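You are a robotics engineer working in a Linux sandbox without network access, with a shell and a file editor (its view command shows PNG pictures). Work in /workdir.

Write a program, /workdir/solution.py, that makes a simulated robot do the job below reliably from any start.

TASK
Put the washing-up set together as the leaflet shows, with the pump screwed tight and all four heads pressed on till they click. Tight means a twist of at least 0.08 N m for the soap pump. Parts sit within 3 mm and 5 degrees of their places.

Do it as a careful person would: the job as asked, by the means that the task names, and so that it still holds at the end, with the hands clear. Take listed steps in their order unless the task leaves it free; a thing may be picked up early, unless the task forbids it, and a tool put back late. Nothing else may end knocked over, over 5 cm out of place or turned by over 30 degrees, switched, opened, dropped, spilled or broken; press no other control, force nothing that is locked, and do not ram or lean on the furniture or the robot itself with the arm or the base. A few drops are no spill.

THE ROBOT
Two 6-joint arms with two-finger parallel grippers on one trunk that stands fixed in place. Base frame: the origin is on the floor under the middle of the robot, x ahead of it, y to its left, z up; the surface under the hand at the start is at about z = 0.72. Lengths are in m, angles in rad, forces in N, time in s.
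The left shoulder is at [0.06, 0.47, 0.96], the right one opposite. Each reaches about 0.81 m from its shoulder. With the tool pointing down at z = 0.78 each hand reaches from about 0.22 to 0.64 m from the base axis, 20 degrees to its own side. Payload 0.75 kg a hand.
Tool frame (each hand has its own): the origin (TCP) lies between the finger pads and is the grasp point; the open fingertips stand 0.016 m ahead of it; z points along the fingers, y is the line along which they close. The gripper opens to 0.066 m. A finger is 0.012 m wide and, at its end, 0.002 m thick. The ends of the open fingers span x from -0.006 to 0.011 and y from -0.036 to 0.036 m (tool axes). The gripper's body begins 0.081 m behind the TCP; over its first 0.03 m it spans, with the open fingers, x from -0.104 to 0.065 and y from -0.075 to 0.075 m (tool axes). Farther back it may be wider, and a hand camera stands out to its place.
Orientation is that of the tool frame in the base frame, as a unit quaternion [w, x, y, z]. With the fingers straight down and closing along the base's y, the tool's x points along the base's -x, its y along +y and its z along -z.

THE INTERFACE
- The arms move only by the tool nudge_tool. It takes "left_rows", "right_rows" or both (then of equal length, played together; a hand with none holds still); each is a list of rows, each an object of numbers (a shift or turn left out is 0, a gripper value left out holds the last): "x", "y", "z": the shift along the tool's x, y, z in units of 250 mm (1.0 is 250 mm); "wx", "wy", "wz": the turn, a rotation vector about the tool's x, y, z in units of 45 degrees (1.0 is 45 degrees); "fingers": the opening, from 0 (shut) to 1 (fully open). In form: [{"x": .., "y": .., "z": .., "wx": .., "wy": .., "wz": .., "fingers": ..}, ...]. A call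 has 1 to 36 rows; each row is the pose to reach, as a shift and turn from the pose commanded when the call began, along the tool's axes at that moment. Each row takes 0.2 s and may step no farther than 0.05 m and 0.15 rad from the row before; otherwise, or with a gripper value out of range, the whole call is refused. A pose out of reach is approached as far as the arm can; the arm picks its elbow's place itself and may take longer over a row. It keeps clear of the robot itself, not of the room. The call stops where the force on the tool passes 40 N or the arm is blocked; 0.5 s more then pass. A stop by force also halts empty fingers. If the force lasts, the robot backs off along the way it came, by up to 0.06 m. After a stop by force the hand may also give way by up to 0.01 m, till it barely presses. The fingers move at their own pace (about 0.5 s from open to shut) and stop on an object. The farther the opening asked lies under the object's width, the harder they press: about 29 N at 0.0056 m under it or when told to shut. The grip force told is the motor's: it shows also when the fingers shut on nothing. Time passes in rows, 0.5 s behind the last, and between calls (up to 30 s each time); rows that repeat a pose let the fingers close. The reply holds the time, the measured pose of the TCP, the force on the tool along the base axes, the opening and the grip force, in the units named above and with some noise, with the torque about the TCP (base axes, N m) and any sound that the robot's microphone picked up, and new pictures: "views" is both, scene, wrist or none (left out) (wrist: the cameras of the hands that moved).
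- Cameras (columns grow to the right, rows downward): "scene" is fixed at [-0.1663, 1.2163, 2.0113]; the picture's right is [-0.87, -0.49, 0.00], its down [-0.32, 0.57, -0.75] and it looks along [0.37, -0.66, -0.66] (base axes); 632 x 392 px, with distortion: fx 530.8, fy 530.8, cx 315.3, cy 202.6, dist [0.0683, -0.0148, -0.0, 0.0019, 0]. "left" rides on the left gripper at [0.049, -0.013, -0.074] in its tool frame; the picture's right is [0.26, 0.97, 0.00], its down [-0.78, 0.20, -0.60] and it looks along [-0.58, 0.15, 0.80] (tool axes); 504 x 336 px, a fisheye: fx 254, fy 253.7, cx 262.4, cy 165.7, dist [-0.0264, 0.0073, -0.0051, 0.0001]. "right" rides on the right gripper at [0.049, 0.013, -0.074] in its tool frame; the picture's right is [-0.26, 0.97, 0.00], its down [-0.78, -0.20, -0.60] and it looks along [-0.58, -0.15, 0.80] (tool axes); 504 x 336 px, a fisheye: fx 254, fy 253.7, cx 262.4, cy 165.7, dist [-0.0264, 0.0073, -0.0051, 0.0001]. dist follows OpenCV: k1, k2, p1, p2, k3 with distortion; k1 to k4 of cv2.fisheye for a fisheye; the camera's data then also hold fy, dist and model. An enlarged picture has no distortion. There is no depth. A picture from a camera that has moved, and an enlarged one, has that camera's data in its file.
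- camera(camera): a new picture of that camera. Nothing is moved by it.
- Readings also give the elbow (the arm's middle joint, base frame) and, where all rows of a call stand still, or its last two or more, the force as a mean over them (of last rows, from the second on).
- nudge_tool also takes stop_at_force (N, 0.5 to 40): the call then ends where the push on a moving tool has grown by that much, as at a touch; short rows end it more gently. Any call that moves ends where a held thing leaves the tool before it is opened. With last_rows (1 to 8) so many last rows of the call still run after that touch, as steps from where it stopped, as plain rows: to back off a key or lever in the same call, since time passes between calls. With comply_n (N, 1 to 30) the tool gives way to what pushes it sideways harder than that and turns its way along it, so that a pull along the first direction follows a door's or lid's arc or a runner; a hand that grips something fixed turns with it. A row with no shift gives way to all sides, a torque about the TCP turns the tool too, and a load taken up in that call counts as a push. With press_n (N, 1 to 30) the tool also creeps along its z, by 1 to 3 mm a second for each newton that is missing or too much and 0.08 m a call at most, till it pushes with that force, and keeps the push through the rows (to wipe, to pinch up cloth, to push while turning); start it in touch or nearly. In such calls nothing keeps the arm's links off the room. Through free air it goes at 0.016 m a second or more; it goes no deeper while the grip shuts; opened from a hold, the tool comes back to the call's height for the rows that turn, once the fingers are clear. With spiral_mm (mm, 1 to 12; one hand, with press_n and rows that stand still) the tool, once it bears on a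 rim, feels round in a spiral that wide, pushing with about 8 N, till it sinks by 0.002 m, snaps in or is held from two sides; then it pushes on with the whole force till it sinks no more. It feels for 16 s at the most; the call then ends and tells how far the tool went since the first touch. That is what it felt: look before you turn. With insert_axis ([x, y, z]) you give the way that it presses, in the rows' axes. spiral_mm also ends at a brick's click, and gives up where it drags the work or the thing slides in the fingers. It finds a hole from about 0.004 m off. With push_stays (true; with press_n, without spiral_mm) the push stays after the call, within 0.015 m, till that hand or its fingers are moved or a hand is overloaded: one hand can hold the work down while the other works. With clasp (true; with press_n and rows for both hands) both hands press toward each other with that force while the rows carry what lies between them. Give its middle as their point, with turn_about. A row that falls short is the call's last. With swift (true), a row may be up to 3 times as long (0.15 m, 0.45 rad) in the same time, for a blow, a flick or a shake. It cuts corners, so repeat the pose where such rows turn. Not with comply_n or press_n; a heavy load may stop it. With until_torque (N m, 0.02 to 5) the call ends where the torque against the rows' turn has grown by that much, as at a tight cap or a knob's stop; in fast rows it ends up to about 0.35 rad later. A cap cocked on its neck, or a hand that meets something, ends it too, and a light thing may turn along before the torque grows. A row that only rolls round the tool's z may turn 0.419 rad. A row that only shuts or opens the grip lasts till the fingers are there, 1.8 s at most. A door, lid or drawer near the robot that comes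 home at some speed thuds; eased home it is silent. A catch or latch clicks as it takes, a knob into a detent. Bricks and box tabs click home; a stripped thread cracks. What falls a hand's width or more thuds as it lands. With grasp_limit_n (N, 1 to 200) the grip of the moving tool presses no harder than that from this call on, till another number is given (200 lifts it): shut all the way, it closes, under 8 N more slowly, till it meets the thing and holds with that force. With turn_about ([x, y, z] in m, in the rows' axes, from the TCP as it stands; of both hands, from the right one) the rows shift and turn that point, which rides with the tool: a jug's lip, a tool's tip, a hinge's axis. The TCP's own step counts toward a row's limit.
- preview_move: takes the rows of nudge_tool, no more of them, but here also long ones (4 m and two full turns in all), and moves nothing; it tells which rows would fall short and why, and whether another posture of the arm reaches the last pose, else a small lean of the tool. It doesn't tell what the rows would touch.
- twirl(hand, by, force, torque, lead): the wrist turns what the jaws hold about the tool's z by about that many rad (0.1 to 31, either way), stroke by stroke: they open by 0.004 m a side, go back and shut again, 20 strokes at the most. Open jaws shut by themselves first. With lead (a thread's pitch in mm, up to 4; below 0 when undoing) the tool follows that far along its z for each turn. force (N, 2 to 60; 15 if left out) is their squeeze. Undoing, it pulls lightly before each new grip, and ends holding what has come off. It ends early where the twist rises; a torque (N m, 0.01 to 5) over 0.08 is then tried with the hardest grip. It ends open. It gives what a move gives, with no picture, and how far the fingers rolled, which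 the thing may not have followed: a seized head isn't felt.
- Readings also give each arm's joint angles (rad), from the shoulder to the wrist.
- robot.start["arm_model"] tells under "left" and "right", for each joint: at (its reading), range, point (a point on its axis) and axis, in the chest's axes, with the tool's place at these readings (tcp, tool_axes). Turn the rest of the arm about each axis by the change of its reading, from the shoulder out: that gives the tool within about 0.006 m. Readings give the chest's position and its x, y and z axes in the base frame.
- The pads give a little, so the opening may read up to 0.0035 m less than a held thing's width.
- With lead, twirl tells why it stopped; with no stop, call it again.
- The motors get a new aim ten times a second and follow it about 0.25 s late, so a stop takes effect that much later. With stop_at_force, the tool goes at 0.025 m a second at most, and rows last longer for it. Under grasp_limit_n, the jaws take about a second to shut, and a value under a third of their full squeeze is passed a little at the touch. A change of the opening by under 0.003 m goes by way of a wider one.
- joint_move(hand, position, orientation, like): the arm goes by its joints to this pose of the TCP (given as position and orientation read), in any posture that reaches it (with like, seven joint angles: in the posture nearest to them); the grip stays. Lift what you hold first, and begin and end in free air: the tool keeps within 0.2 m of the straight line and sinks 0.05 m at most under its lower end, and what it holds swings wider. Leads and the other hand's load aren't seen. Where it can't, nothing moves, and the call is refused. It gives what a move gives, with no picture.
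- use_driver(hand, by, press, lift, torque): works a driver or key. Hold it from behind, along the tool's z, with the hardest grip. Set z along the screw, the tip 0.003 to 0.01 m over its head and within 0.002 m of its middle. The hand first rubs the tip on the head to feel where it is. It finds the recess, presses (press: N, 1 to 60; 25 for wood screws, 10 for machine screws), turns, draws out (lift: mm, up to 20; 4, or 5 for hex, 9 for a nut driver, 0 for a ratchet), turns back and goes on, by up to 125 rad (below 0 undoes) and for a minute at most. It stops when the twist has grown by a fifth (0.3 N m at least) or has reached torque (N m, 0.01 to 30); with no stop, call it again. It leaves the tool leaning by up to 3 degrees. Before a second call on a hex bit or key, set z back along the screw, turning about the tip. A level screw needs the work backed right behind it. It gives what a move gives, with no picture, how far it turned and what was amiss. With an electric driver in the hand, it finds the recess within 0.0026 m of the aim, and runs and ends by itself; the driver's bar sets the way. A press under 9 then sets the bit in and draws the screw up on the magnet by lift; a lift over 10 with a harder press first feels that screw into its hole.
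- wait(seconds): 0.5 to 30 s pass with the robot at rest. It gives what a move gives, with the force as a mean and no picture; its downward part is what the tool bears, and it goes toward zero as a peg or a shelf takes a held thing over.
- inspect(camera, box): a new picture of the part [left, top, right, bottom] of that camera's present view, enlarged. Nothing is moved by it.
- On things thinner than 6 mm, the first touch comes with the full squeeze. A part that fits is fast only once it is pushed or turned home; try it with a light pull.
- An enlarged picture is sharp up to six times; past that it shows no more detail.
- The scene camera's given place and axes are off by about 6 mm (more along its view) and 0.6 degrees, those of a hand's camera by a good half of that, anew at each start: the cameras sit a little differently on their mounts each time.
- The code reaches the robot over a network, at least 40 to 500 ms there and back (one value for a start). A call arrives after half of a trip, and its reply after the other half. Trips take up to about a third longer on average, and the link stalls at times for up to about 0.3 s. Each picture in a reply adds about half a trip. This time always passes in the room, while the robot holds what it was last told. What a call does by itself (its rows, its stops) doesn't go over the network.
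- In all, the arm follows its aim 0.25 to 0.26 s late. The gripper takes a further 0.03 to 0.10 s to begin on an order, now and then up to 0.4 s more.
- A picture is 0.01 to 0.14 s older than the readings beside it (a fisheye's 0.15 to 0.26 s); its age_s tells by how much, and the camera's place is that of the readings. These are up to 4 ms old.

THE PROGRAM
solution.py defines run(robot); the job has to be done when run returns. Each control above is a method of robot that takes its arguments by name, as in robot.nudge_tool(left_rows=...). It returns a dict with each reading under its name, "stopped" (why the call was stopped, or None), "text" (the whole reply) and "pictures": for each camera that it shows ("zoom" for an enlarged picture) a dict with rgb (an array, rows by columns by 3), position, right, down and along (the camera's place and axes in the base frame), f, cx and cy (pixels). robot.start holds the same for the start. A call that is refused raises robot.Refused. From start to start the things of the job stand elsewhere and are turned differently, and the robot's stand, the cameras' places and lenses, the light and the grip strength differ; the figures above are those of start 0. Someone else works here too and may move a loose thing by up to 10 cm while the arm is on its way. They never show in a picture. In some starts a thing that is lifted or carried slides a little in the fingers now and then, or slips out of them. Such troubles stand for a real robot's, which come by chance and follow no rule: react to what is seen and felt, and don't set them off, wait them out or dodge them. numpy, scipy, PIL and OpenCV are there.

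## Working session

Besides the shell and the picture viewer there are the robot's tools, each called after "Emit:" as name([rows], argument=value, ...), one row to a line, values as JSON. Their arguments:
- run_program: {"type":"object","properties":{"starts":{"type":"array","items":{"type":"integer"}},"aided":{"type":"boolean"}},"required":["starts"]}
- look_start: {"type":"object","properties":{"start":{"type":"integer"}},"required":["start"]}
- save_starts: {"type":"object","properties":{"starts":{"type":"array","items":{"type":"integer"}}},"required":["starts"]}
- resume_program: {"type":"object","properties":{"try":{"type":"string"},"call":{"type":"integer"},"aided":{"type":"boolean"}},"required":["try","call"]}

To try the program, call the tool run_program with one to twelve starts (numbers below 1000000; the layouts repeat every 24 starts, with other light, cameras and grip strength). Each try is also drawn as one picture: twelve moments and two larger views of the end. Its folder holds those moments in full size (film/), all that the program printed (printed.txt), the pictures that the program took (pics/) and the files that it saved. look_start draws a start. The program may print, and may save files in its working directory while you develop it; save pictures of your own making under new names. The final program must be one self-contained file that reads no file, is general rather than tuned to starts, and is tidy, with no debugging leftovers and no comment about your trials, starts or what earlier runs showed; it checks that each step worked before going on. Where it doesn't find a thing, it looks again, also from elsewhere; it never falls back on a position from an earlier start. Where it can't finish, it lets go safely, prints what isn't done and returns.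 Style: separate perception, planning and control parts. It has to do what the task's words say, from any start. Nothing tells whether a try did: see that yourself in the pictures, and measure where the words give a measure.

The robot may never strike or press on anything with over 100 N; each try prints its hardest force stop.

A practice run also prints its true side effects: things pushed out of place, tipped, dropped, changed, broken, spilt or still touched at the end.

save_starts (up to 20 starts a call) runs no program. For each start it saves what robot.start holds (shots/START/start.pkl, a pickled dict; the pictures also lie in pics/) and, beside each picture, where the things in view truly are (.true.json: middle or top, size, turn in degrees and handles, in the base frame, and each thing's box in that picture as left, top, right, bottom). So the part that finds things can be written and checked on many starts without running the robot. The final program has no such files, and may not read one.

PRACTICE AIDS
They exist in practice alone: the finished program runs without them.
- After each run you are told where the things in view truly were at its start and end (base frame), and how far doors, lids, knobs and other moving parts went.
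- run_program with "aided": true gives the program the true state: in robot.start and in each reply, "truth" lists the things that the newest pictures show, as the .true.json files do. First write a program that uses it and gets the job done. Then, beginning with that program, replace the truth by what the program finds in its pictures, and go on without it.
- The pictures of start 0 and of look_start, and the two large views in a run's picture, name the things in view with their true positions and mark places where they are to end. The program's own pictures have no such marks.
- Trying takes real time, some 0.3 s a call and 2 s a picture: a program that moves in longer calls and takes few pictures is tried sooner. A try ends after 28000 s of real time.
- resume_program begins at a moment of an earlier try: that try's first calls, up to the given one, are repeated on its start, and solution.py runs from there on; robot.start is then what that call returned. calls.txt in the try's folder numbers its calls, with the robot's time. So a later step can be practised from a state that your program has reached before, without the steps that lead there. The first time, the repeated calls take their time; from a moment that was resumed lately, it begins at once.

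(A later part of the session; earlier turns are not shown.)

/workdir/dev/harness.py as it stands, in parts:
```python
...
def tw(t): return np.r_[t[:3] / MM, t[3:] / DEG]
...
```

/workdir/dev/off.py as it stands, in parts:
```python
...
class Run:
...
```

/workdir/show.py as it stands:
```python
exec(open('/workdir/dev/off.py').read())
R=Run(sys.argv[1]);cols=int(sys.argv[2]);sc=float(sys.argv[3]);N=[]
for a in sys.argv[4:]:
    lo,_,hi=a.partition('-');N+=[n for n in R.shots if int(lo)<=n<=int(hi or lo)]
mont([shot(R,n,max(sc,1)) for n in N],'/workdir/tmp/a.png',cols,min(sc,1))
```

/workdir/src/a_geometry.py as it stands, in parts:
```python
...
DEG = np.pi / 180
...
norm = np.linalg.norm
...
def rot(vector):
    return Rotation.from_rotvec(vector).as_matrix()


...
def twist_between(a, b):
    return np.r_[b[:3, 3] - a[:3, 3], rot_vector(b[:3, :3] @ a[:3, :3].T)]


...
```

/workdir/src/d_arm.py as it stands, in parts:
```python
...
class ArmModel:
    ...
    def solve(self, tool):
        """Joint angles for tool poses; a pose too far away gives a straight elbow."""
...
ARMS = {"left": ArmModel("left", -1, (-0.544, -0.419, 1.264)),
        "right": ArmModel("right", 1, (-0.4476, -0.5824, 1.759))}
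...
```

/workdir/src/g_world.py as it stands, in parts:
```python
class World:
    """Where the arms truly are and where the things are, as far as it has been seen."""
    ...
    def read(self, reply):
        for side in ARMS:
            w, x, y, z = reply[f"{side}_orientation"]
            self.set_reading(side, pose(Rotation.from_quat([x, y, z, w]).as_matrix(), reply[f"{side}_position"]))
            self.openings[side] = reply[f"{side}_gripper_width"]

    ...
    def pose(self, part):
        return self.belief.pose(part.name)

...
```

View /workdir/tmp/a.png

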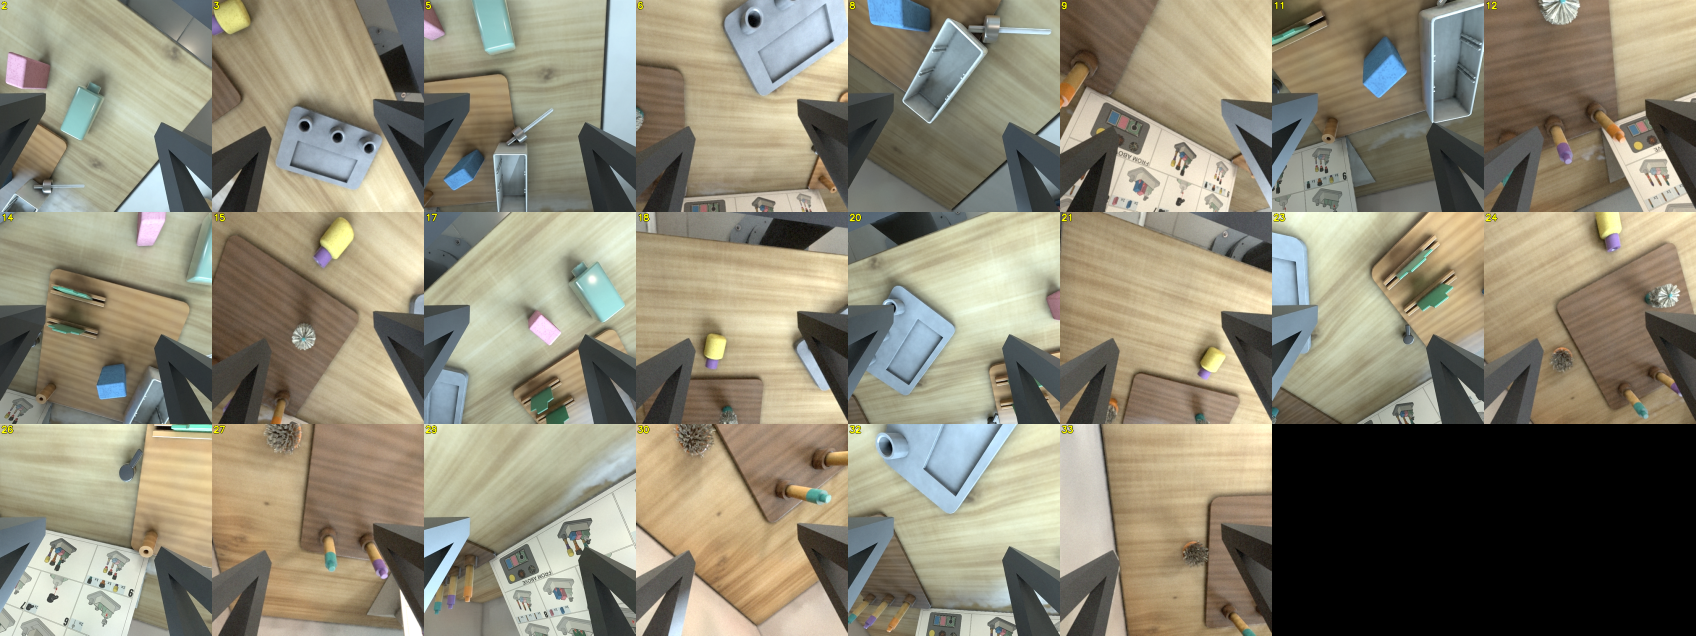

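```bash
cd /workdir && python - <<'E'
exec(open('/workdir/dev/off.py').read())
R=Run('011_start0')
for n,c in R.calls.items():
    if c[0]=='nudge_tool': print(n,len(c[1]['right_rows']),c[2]['time_s'],c[2]['right_position'],np.array(c[2]['right_joint angles'])[[0,1,3,4,5,6]],c[2]['right_wrist_force'],R.calls.get(n+2,[0,0,{'pictures':{'zoom':{'position':0}}}])[2]['pictures']['zoom']['position'])
print(R.calls[34][2]['text'][-400:])
E
python -c "
import cv2;a=cv2.imread('/workdir/runs/011_start0/film.png');print(a.shape);cv2.imwrite('/workdir/tmp/a.png',a[a.shape[0]//2:])"
```

```text
1 11 3.1 [0.3421, -0.0949, 0.9811] [ 0.94  0.63  0.92 -0.04  1.87 -0.33] [-6.8, -8.5, -2.6] [ 0.33 -0.12  1.07]
4 8 7.2 [0.4809, -0.1279, 0.9688] [0.59 0.76 0.73 0.26 1.69 0.22] [-8.1, -4.5, -1.0] [ 0.44 -0.15  1.05]
7 7 11.2 [0.5863, -0.1467, 0.9271] [ 0.56  0.87  0.67 -0.04  1.35 -0.31] [-15.2, -10.2, -1.7] [ 0.53 -0.18  0.99]
10 9 15.6 [0.6024, -0.2884, 0.9311] [0.22 0.72 0.94 0.3  1.35 0.11] [21.0, 5.4, 1.3] [ 0.55 -0.3   1.  ]
13 8 19.7 [0.497, -0.2579, 0.9636] [ 0.46  0.68  0.89 -0.02  1.83 -0.33] [4.8, 2.1, -3.9] [ 0.47 -0.27  1.05]
16 8 23.7 [0.3395, -0.2647, 0.9753] [0.5  0.16 1.69 0.23 1.55 0.14] [10.3, 5.1, 1.4] [ 0.32 -0.28  1.06]
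19 5 27.2 [0.3308, -0.4128, 0.977] [ 0.22 -0.03  1.92 -0.02  1.55 -0.32] [8.9, 2.1, -0.1] [ 0.3  -0.42  1.06]
22 7 31.1 [0.5067, -0.4195, 0.9795] [0.01 0.5  1.16 0.24 1.73 0.21] [-13.4, -0.2, -3.4] [ 0.48 -0.42  1.07]
25 8 35.2 [0.6078, -0.4191, 0.9526] [ 0.1   0.71  0.85 -0.02  1.54 -0.32] [-13.0, -2.0, -0.7] [ 0.55 -0.43  1.02]
28 8 39.4 [0.6161, -0.5161, 0.9428] [-0.19  0.71  0.92  0.3   1.44  0.11] [22.5, 5.3, 3.9] [ 0.56 -0.51  1.02]
31 7 43.6 [0.5193, -0.5362, 0.9564] [-0.15  0.65  0.98  0.01  1.85 -0.36] [24.6, 6.1, -4.2] [ 0.49 -0.54  1.04]
34 8 47.1 [0.4475, -0.5272, 0.9833] [-0.21  0.33  1.41  0.12  1.69 -0.22] [-0.8, 0.7, 0.2] 0
1.693, -0.22]
right_elbow: [0.2101, -0.501, 1.225]
left joints allow a turn about the tool's z of: [2.967, -2.967]
right joints allow a turn about the tool's z of: [3.142, -2.793]
chest position: [0.0001, 0.0002, 0.96]
chest axes: [[1.0, 0.0, -0.0001], [0.0, 1.0, 0.0], [0.0001, 0.0, 1.0]]
stops so far: 1
stopped in row 5 (right hand): the arm was blocked; the commanded pose is now the measured one
(1000, 1280, 3)
```

View /workdir/tmp/a.png

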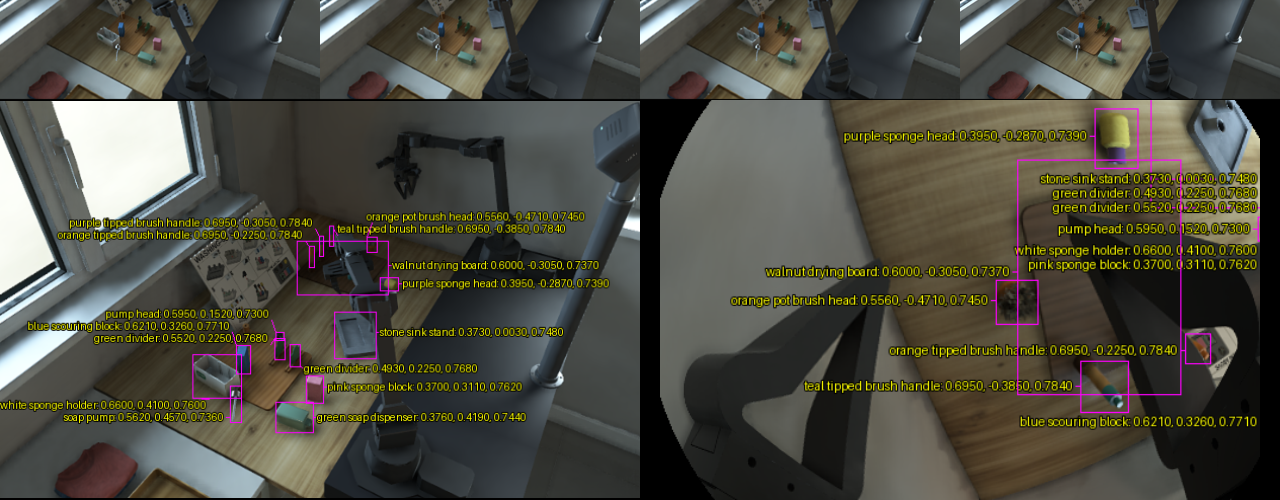

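```bash
cd /workdir && python - <<'E'
exec(open('/workdir/dev/off.py').read())
R=Run('011_start0')
w=World(R.calls[0][2]);aim=dict(w.readings)
for n,c in R.calls.items():
    if c[0]=='nudge_tool':
        w.read(c[2])
        for s in ARMS:
            P=np.array([aim[s]]+[aim[s]@pose(rot(np.array([r['wx'],r['wy'],r['wz']])*np.pi/4),np.array([r['x'],r['y'],r['z']])*.25) for r in c[1][s+'_rows']]);aim[s]=P[-1]
            Q=ARMS[s].solve(P)
            print(n,s[0],'step',(norm(np.diff(P[:,:3,3],axis=0),axis=1).max()*1e3).round(),'dq',np.abs(np.diff(Q,axis=0)).max(0),'err',tw(twist_between(w.readings[s],aim[s])),(Q[-1]-w.joints[s])/DEG)
print(Q,P[:,:3,3]*1e3)
E
```

```text
1 l step 41.0 dq [0.1  0.04 0.07 0.02 0.   0.07] err [-2.08  0.77  1.52  0.61 -0.04  0.12] [ 0.14 -0.58  0.22 -0.51  0.12  0.48]
1 r step 4.0 dq [0.   0.03 0.03 0.   0.03 0.13] err [-1.2   1.29 -1.41 -0.31  0.2   0.34] [ 0.23  0.43 -0.41 -0.06  0.35 -0.12]
4 l step 35.0 dq [0.03 0.11 0.15 0.04 0.05 0.07] err [ 1.98  1.28  0.97  0.64 -0.19 -0.23] [ 0.12  0.31 -0.74 -0.67  0.25 -0.09]
4 r step 23.0 dq [0.05 0.02 0.02 0.04 0.03 0.08] err [ 0.85  0.65 -1.42  0.02 -0.56 -0.04] [ 0.11 -0.24  0.64 -0.32 -0.89 -0.11]
7 l step 20.0 dq [0.02 0.04 0.06 0.05 0.03 0.09] err [ 1.68  1.56  1.91  0.52 -0.77  0.4 ] [ 0.02 -0.43  0.36 -0.48 -0.82  0.17]
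7 r step 20.0 dq [0.   0.02 0.01 0.05 0.06 0.09] err [ 2.49 -1.52  0.09 -0.14 -0.82  0.17] [-0.09 -0.33  0.73 -0.49 -1.03 -0.25]
10 l step 19.0 dq [0.05 0.01 0.03 0.04 0.03 0.06] err [-0.93  1.94 11.69  0.24 -1.4  -0.03] [ 0.06 -1.78  1.07 -0.63 -0.56  0.08]
10 r step 21.0 dq [0.05 0.02 0.04 0.05 0.   0.06] err [-0.03  0.32 14.39 -0.1  -1.55 -0.28] [ 0.21 -1.71  0.38 -0.51 -0.31  0.46]
13 l step 17.0 dq [0.01 0.01 0.   0.05 0.07 0.09] err [-1.91  1.25 10.42 -0.13 -1.05  0.08] [-0.04 -1.6   0.64 -0.13 -0.1   0.02]
13 r step 18.0 dq [0.03 0.01 0.01 0.05 0.07 0.06] err [ 0.14 -1.4  13.39  0.13 -1.96  0.16] [ 0.15 -1.87  0.5  -0.76 -0.44 -0.01]
16 l step 28.0 dq [0.05 0.08 0.12 0.04 0.03 0.08] err [-2.42 -0.16  2.47 -0.28 -0.32 -0.37] [ 0.24 -0.77  0.43  0.03 -0.09 -0.14]
16 r step 36.0 dq [0.01 0.1  0.16 0.05 0.05 0.1 ] err [-1.1  -0.29  4.04 -0.09 -0.75 -0.13] [ 0.23 -0.83  0.16 -0.33 -0.04  0.47]
19 l step 40.0 dq [0.04 0.08 0.12 0.07 0.02 0.13] err [ 0.18 -2.32 -0.88 -0.29  0.45  0.23] [-0.03  0.45 -0.45  0.55  0.1   0.15]
19 r step 39.0 dq [0.07 0.05 0.06 0.06 0.   0.11] err [-0.78 -2.06  2.69 -0.76 -0.48  0.04] [ 0.18 -0.57  0.08 -0.78  0.2   0.39]
22 l step 34.0 dq [0.02 0.06 0.1  0.07 0.   0.13] err [ 0.68 -0.87 -1.09  0.1  -0.25 -0.16] [ 0.12  0.16 -0.08 -0.23 -0.22 -0.04]
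22 r step 32.0 dq [0.04 0.09 0.13 0.04 0.03 0.09] err [ 2.03 -1.15 -0.16 -0.51 -0.38 -0.22] [ 0.04  0.13 -0.32 -0.45 -0.25  0.25]
25 l step 20.0 dq [0.04 0.02 0.02 0.05 0.05 0.06] err [ 1.18 -0.94 -0.72  0.1  -0.23  0.32] [ 0.13  0.19 -0.22 -0.28 -0.27  0.4 ]
25 r step 18.0 dq [0.02 0.03 0.05 0.05 0.03 0.09] err [ 2.06  0.21  2.26 -0.83 -0.83  0.2 ] [ 0.33 -0.16 -0.1  -0.92 -0.48  0.14]
28 l step 21.0 dq [0.04 0.01 0.01 0.05 0.06 0.06] err [-0.61  1.94 -5.72  0.41  0.04 -0.05] [-0.03 -0.01  1.05 -0.31 -0.75  0.01]
28 r step 22.0 dq [0.05 0.   0.01 0.05 0.01 0.07] err [ -7.93 -52.04  11.04  -1.48  -0.39  -7.16] [-4.89 -1.62  0.58 -1.56 -0.35  2.35]
31 l step 23.0 dq [0.01 0.02 0.   0.06 0.07 0.07] err [-1.3  -2.57 15.24 -1.38 -1.   -0.08] [ 0.16 -1.59  0.23  0.39 -0.3  -0.03]
31 r step 18.0 dq [0.01 0.01 0.01 0.05 0.07 0.08] err [ -8.63 -35.93  23.29  -3.52  -1.81  -5.06] [-3.48 -2.85  0.08 -2.62  0.4   1.74]
34 l step 23.0 dq [0.05 0.01 0.   0.05 0.05 0.07] err [-82.48 -15.51  32.01  10.75  -5.3  -27.98] [ 12.18  -2.86  -1.25 -10.89  10.7  -15.35]
34 r step 29.0 dq [0.05 0.09 0.14 0.04 0.05 0.06] err [-120.17  -47.95   -3.96    0.5     1.11  -39.29] [-18.34 -20.92  29.28   5.82 -10.46  18.82]
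[[-0.21  0.6   0.98 -0.04  1.85 -0.33]
 [-0.25  0.51  1.12  0.    1.8  -0.27]
 [-0.3   0.42  1.25  0.04  1.75 -0.21]
 [-0.34  0.33  1.39  0.07  1.7  -0.14]
 [-0.39  0.24  1.52  0.11  1.66 -0.08]
 [-0.43  0.14  1.66  0.15  1.61 -0.02]
 [-0.48  0.05  1.79  0.18  1.56  0.05]
 [-0.53 -0.04  1.93  0.22  1.51  0.11]
 [-0.53 -0.04  1.93  0.22  1.51  0.11]] [[ 510.67 -572.13  979.69]
 [ 488.02 -580.74  985.07]
 [ 463.48 -586.71  988.8 ]
 [ 437.48 -589.94  990.79]
 [ 410.43 -590.37  990.92]
 [ 382.78 -588.    989.11]
 [ 354.94 -582.89  985.27]
 [ 327.33 -575.15  979.34]
 [ 327.33 -575.15  979.34]]
```

Emit:
run_program(starts=[0], aided=true)

```text
start 0: the program ran to its end; ended at 101 s after 63 calls; force stops 0; side effects: none; picture: runs/012_start0/film.png
truly, at the start (base frame, m): stone sink stand middle [0.373, 0.003, 0.748], turned 129.0 degrees; white sponge holder middle [0.66, 0.41, 0.76], turned 174.0 degrees; green divider middle [0.493, 0.225, 0.768], turned -90.0 degrees; green divider middle [0.552, 0.225, 0.768], turned -90.0 degrees; green soap dispenser middle [0.376, 0.419, 0.744], turned 6.0 degrees; pink sponge block middle [0.37, 0.311, 0.762], turned 104.0 degrees; blue scouring block middle [0.621, 0.326, 0.771], turned 25.0 degrees; teal tipped brush handle middle [0.695, -0.385, 0.784], turned -90.0 degrees; orange tipped brush handle middle [0.695, -0.225, 0.784], turned -90.0 degrees; purple tipped brush handle middle [0.695, -0.305, 0.784], turned -90.0 degrees; soap pump middle [0.562, 0.457, 0.736], turned 17.0 degrees; pump head middle [0.595, 0.152, 0.73], turned -121.0 degrees; teal bottle brush head middle [0.538, -0.256, 0.764], turned 35.0 degrees; orange pot brush head middle [0.556, -0.471, 0.745], turned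 179.0 degrees; purple sponge head middle [0.395, -0.287, 0.739], turned 77.0 degrees; beech drying board middle [0.6, 0.295, 0.749], turned -90.0 degrees
truly, at the end (base frame, m): stone sink stand middle [0.373, 0.003, 0.748], turned 129.0 degrees; white sponge holder middle [0.66, 0.41, 0.76], turned 174.0 degrees; green divider middle [0.493, 0.225, 0.768], turned -90.0 degrees; green divider middle [0.552, 0.225, 0.768], turned -90.0 degrees; green soap dispenser middle [0.376, 0.419, 0.744], turned 6.0 degrees; pink sponge block middle [0.37, 0.311, 0.762], turned 104.0 degrees; blue scouring block middle [0.621, 0.326, 0.771], turned 25.0 degrees; teal tipped brush handle middle [0.695, -0.385, 0.784], turned -90.0 degrees; orange tipped brush handle middle [0.695, -0.225, 0.784], turned -90.0 degrees; purple tipped brush handle middle [0.695, -0.305, 0.784], turned -90.0 degrees; soap pump middle [0.562, 0.457, 0.736], turned 17.0 degrees; pump head middle [0.595, 0.152, 0.73], turned -121.0 degrees; teal bottle brush head middle [0.538, -0.256, 0.764], turned 35.0 degrees; orange pot brush head middle [0.556, -0.471, 0.745], turned 179.0 degrees; purple sponge head middle [0.395, -0.287, 0.739], turned 77.0 degrees; walnut drying board middle [0.6, -0.305, 0.737], turned -90.0 degrees
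calls 63 real 85 in calls 78 cpu 7
```

```bash
cd /workdir && grep -E "see|TEXT|Trace" runs/012_start0/notes.txt | cut -c1-160; cat tmp/ps.txt; python show.py 012_start0 6 0.55 35-100
```

```text
[35]   see l left tool q 0.66 sur 13.67 d [-4.14  2.1   2.58  1.26  1.2  -0.28] sd [3.3 3.4 5.  0.5 0.5 0.5]
[36]   see l stand q 0.85 sur 0.19 d [ 3.56  4.87  1.98 -0.05 -0.14  0.14] sd [25.1 24.4 15.3  3.   2.8  4.5]
[38]   see l left tool q 0.72 sur 5.66 d [-0.1   0.13 -0.05  0.55  0.47  0.31] sd [0.4 0.2 0.4 0.3 0.3 0.3]
[39]   see l stand q 0.74 sur 21.97 d [ 7.91  4.7   2.84  0.3  -1.44  0.07] sd [2.6 3.5 2.4 1.3 0.5 0.6]
[41]   see l stand q 0.79 sur 11.42 d [ 0.51  3.57 -1.41  0.43 -0.34  0.23] sd [1.6 1.1 1.  0.4 0.4 0.3]
[43]   see l stand q 0.76 sur 25.62 d [-3.51 -5.59  0.37 -0.9   0.55 -0.13] sd [1.3 1.3 0.9 0.2 0.3 0.2]
[45]   see l stand q 0.82 sur 11.37 d [-1.97 -1.15 -0.86 -0.23  0.52 -0.14] sd [0.7 0.7 0.6 0.2 0.2 0.1]
[47]   see l stand q 0.78 sur 8.74 d [ 0.52 -1.76  1.7  -0.47  0.01  0.1 ] sd [0.8 0.7 0.8 0.2 0.2 0.2]
[50]   see r right tool q 0.63 sur 11.27 d [-0.76  0.8  -1.58 -1.09  1.19  0.29] sd [3.3 3.4 5.  0.5 0.5 0.5]
[51]   see r stand q 0.75 sur 1.67 d [ 9.01  3.62  0.13  0.32 -2.53 -0.48] sd [24.8 23.6 15.6  3.   2.8  3.4]
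[53]   see r right tool q 0.67 sur 5.31 d [-0.06 -0.04 -0.11 -0.62  0.33  0.47] sd [0.2 0.5 0.4 0.4 0.2 0.3]
[54]   see r stand q 0.74 sur 14.64 d [-6.24  5.47  2.78  0.87  1.06  0.35] sd [3.4 2.7 2.1 0.5 0.6 0.6]
[56]   see r stand q 0.69 sur 15.58 d [-4.16  0.51 -1.27  0.26  0.68  0.26] sd [1.1 1.3 1.  0.4 0.3 0.2]
[58]   see r stand q 0.73 sur 3.43 d [ 0.28 -1.04 -1.23 -0.08 -0.17  0.09] sd [1.  1.3 1.  0.2 0.2 0.2]
[60]   see r stand q 0.69 sur 14.32 d [ 1.26 -2.52 -1.41 -0.82 -0.43 -0.06] sd [0.8 0.8 0.6 0.3 0.2 0.2]
[62]   see r stand q 0.72 sur 2.71 d [ 0.69  0.44  1.04  0.09 -0.34  0.07] sd [1.  0.9 0.9 0.3 0.2 0.2]
USER       PID %CPU %MEM    VSZ   RSS TTY      STAT START   TIME COMMAND
root         1  0.5  0.3  66472 14364 ?        S<Ll 13:15   0:14 /process_api --firecracker-init --addr 0.0.0.0:2024 --max-ws-buffer-size 32768 --bloc
agent      445  0.0  0.1   6080  5096 ?        Ss   13:15   0:00 bash /dev/fd/3
agent     2259  0.0  0.1   7112  4220 ?        R    14:02   0:00 ps aux --sort=-rss
```

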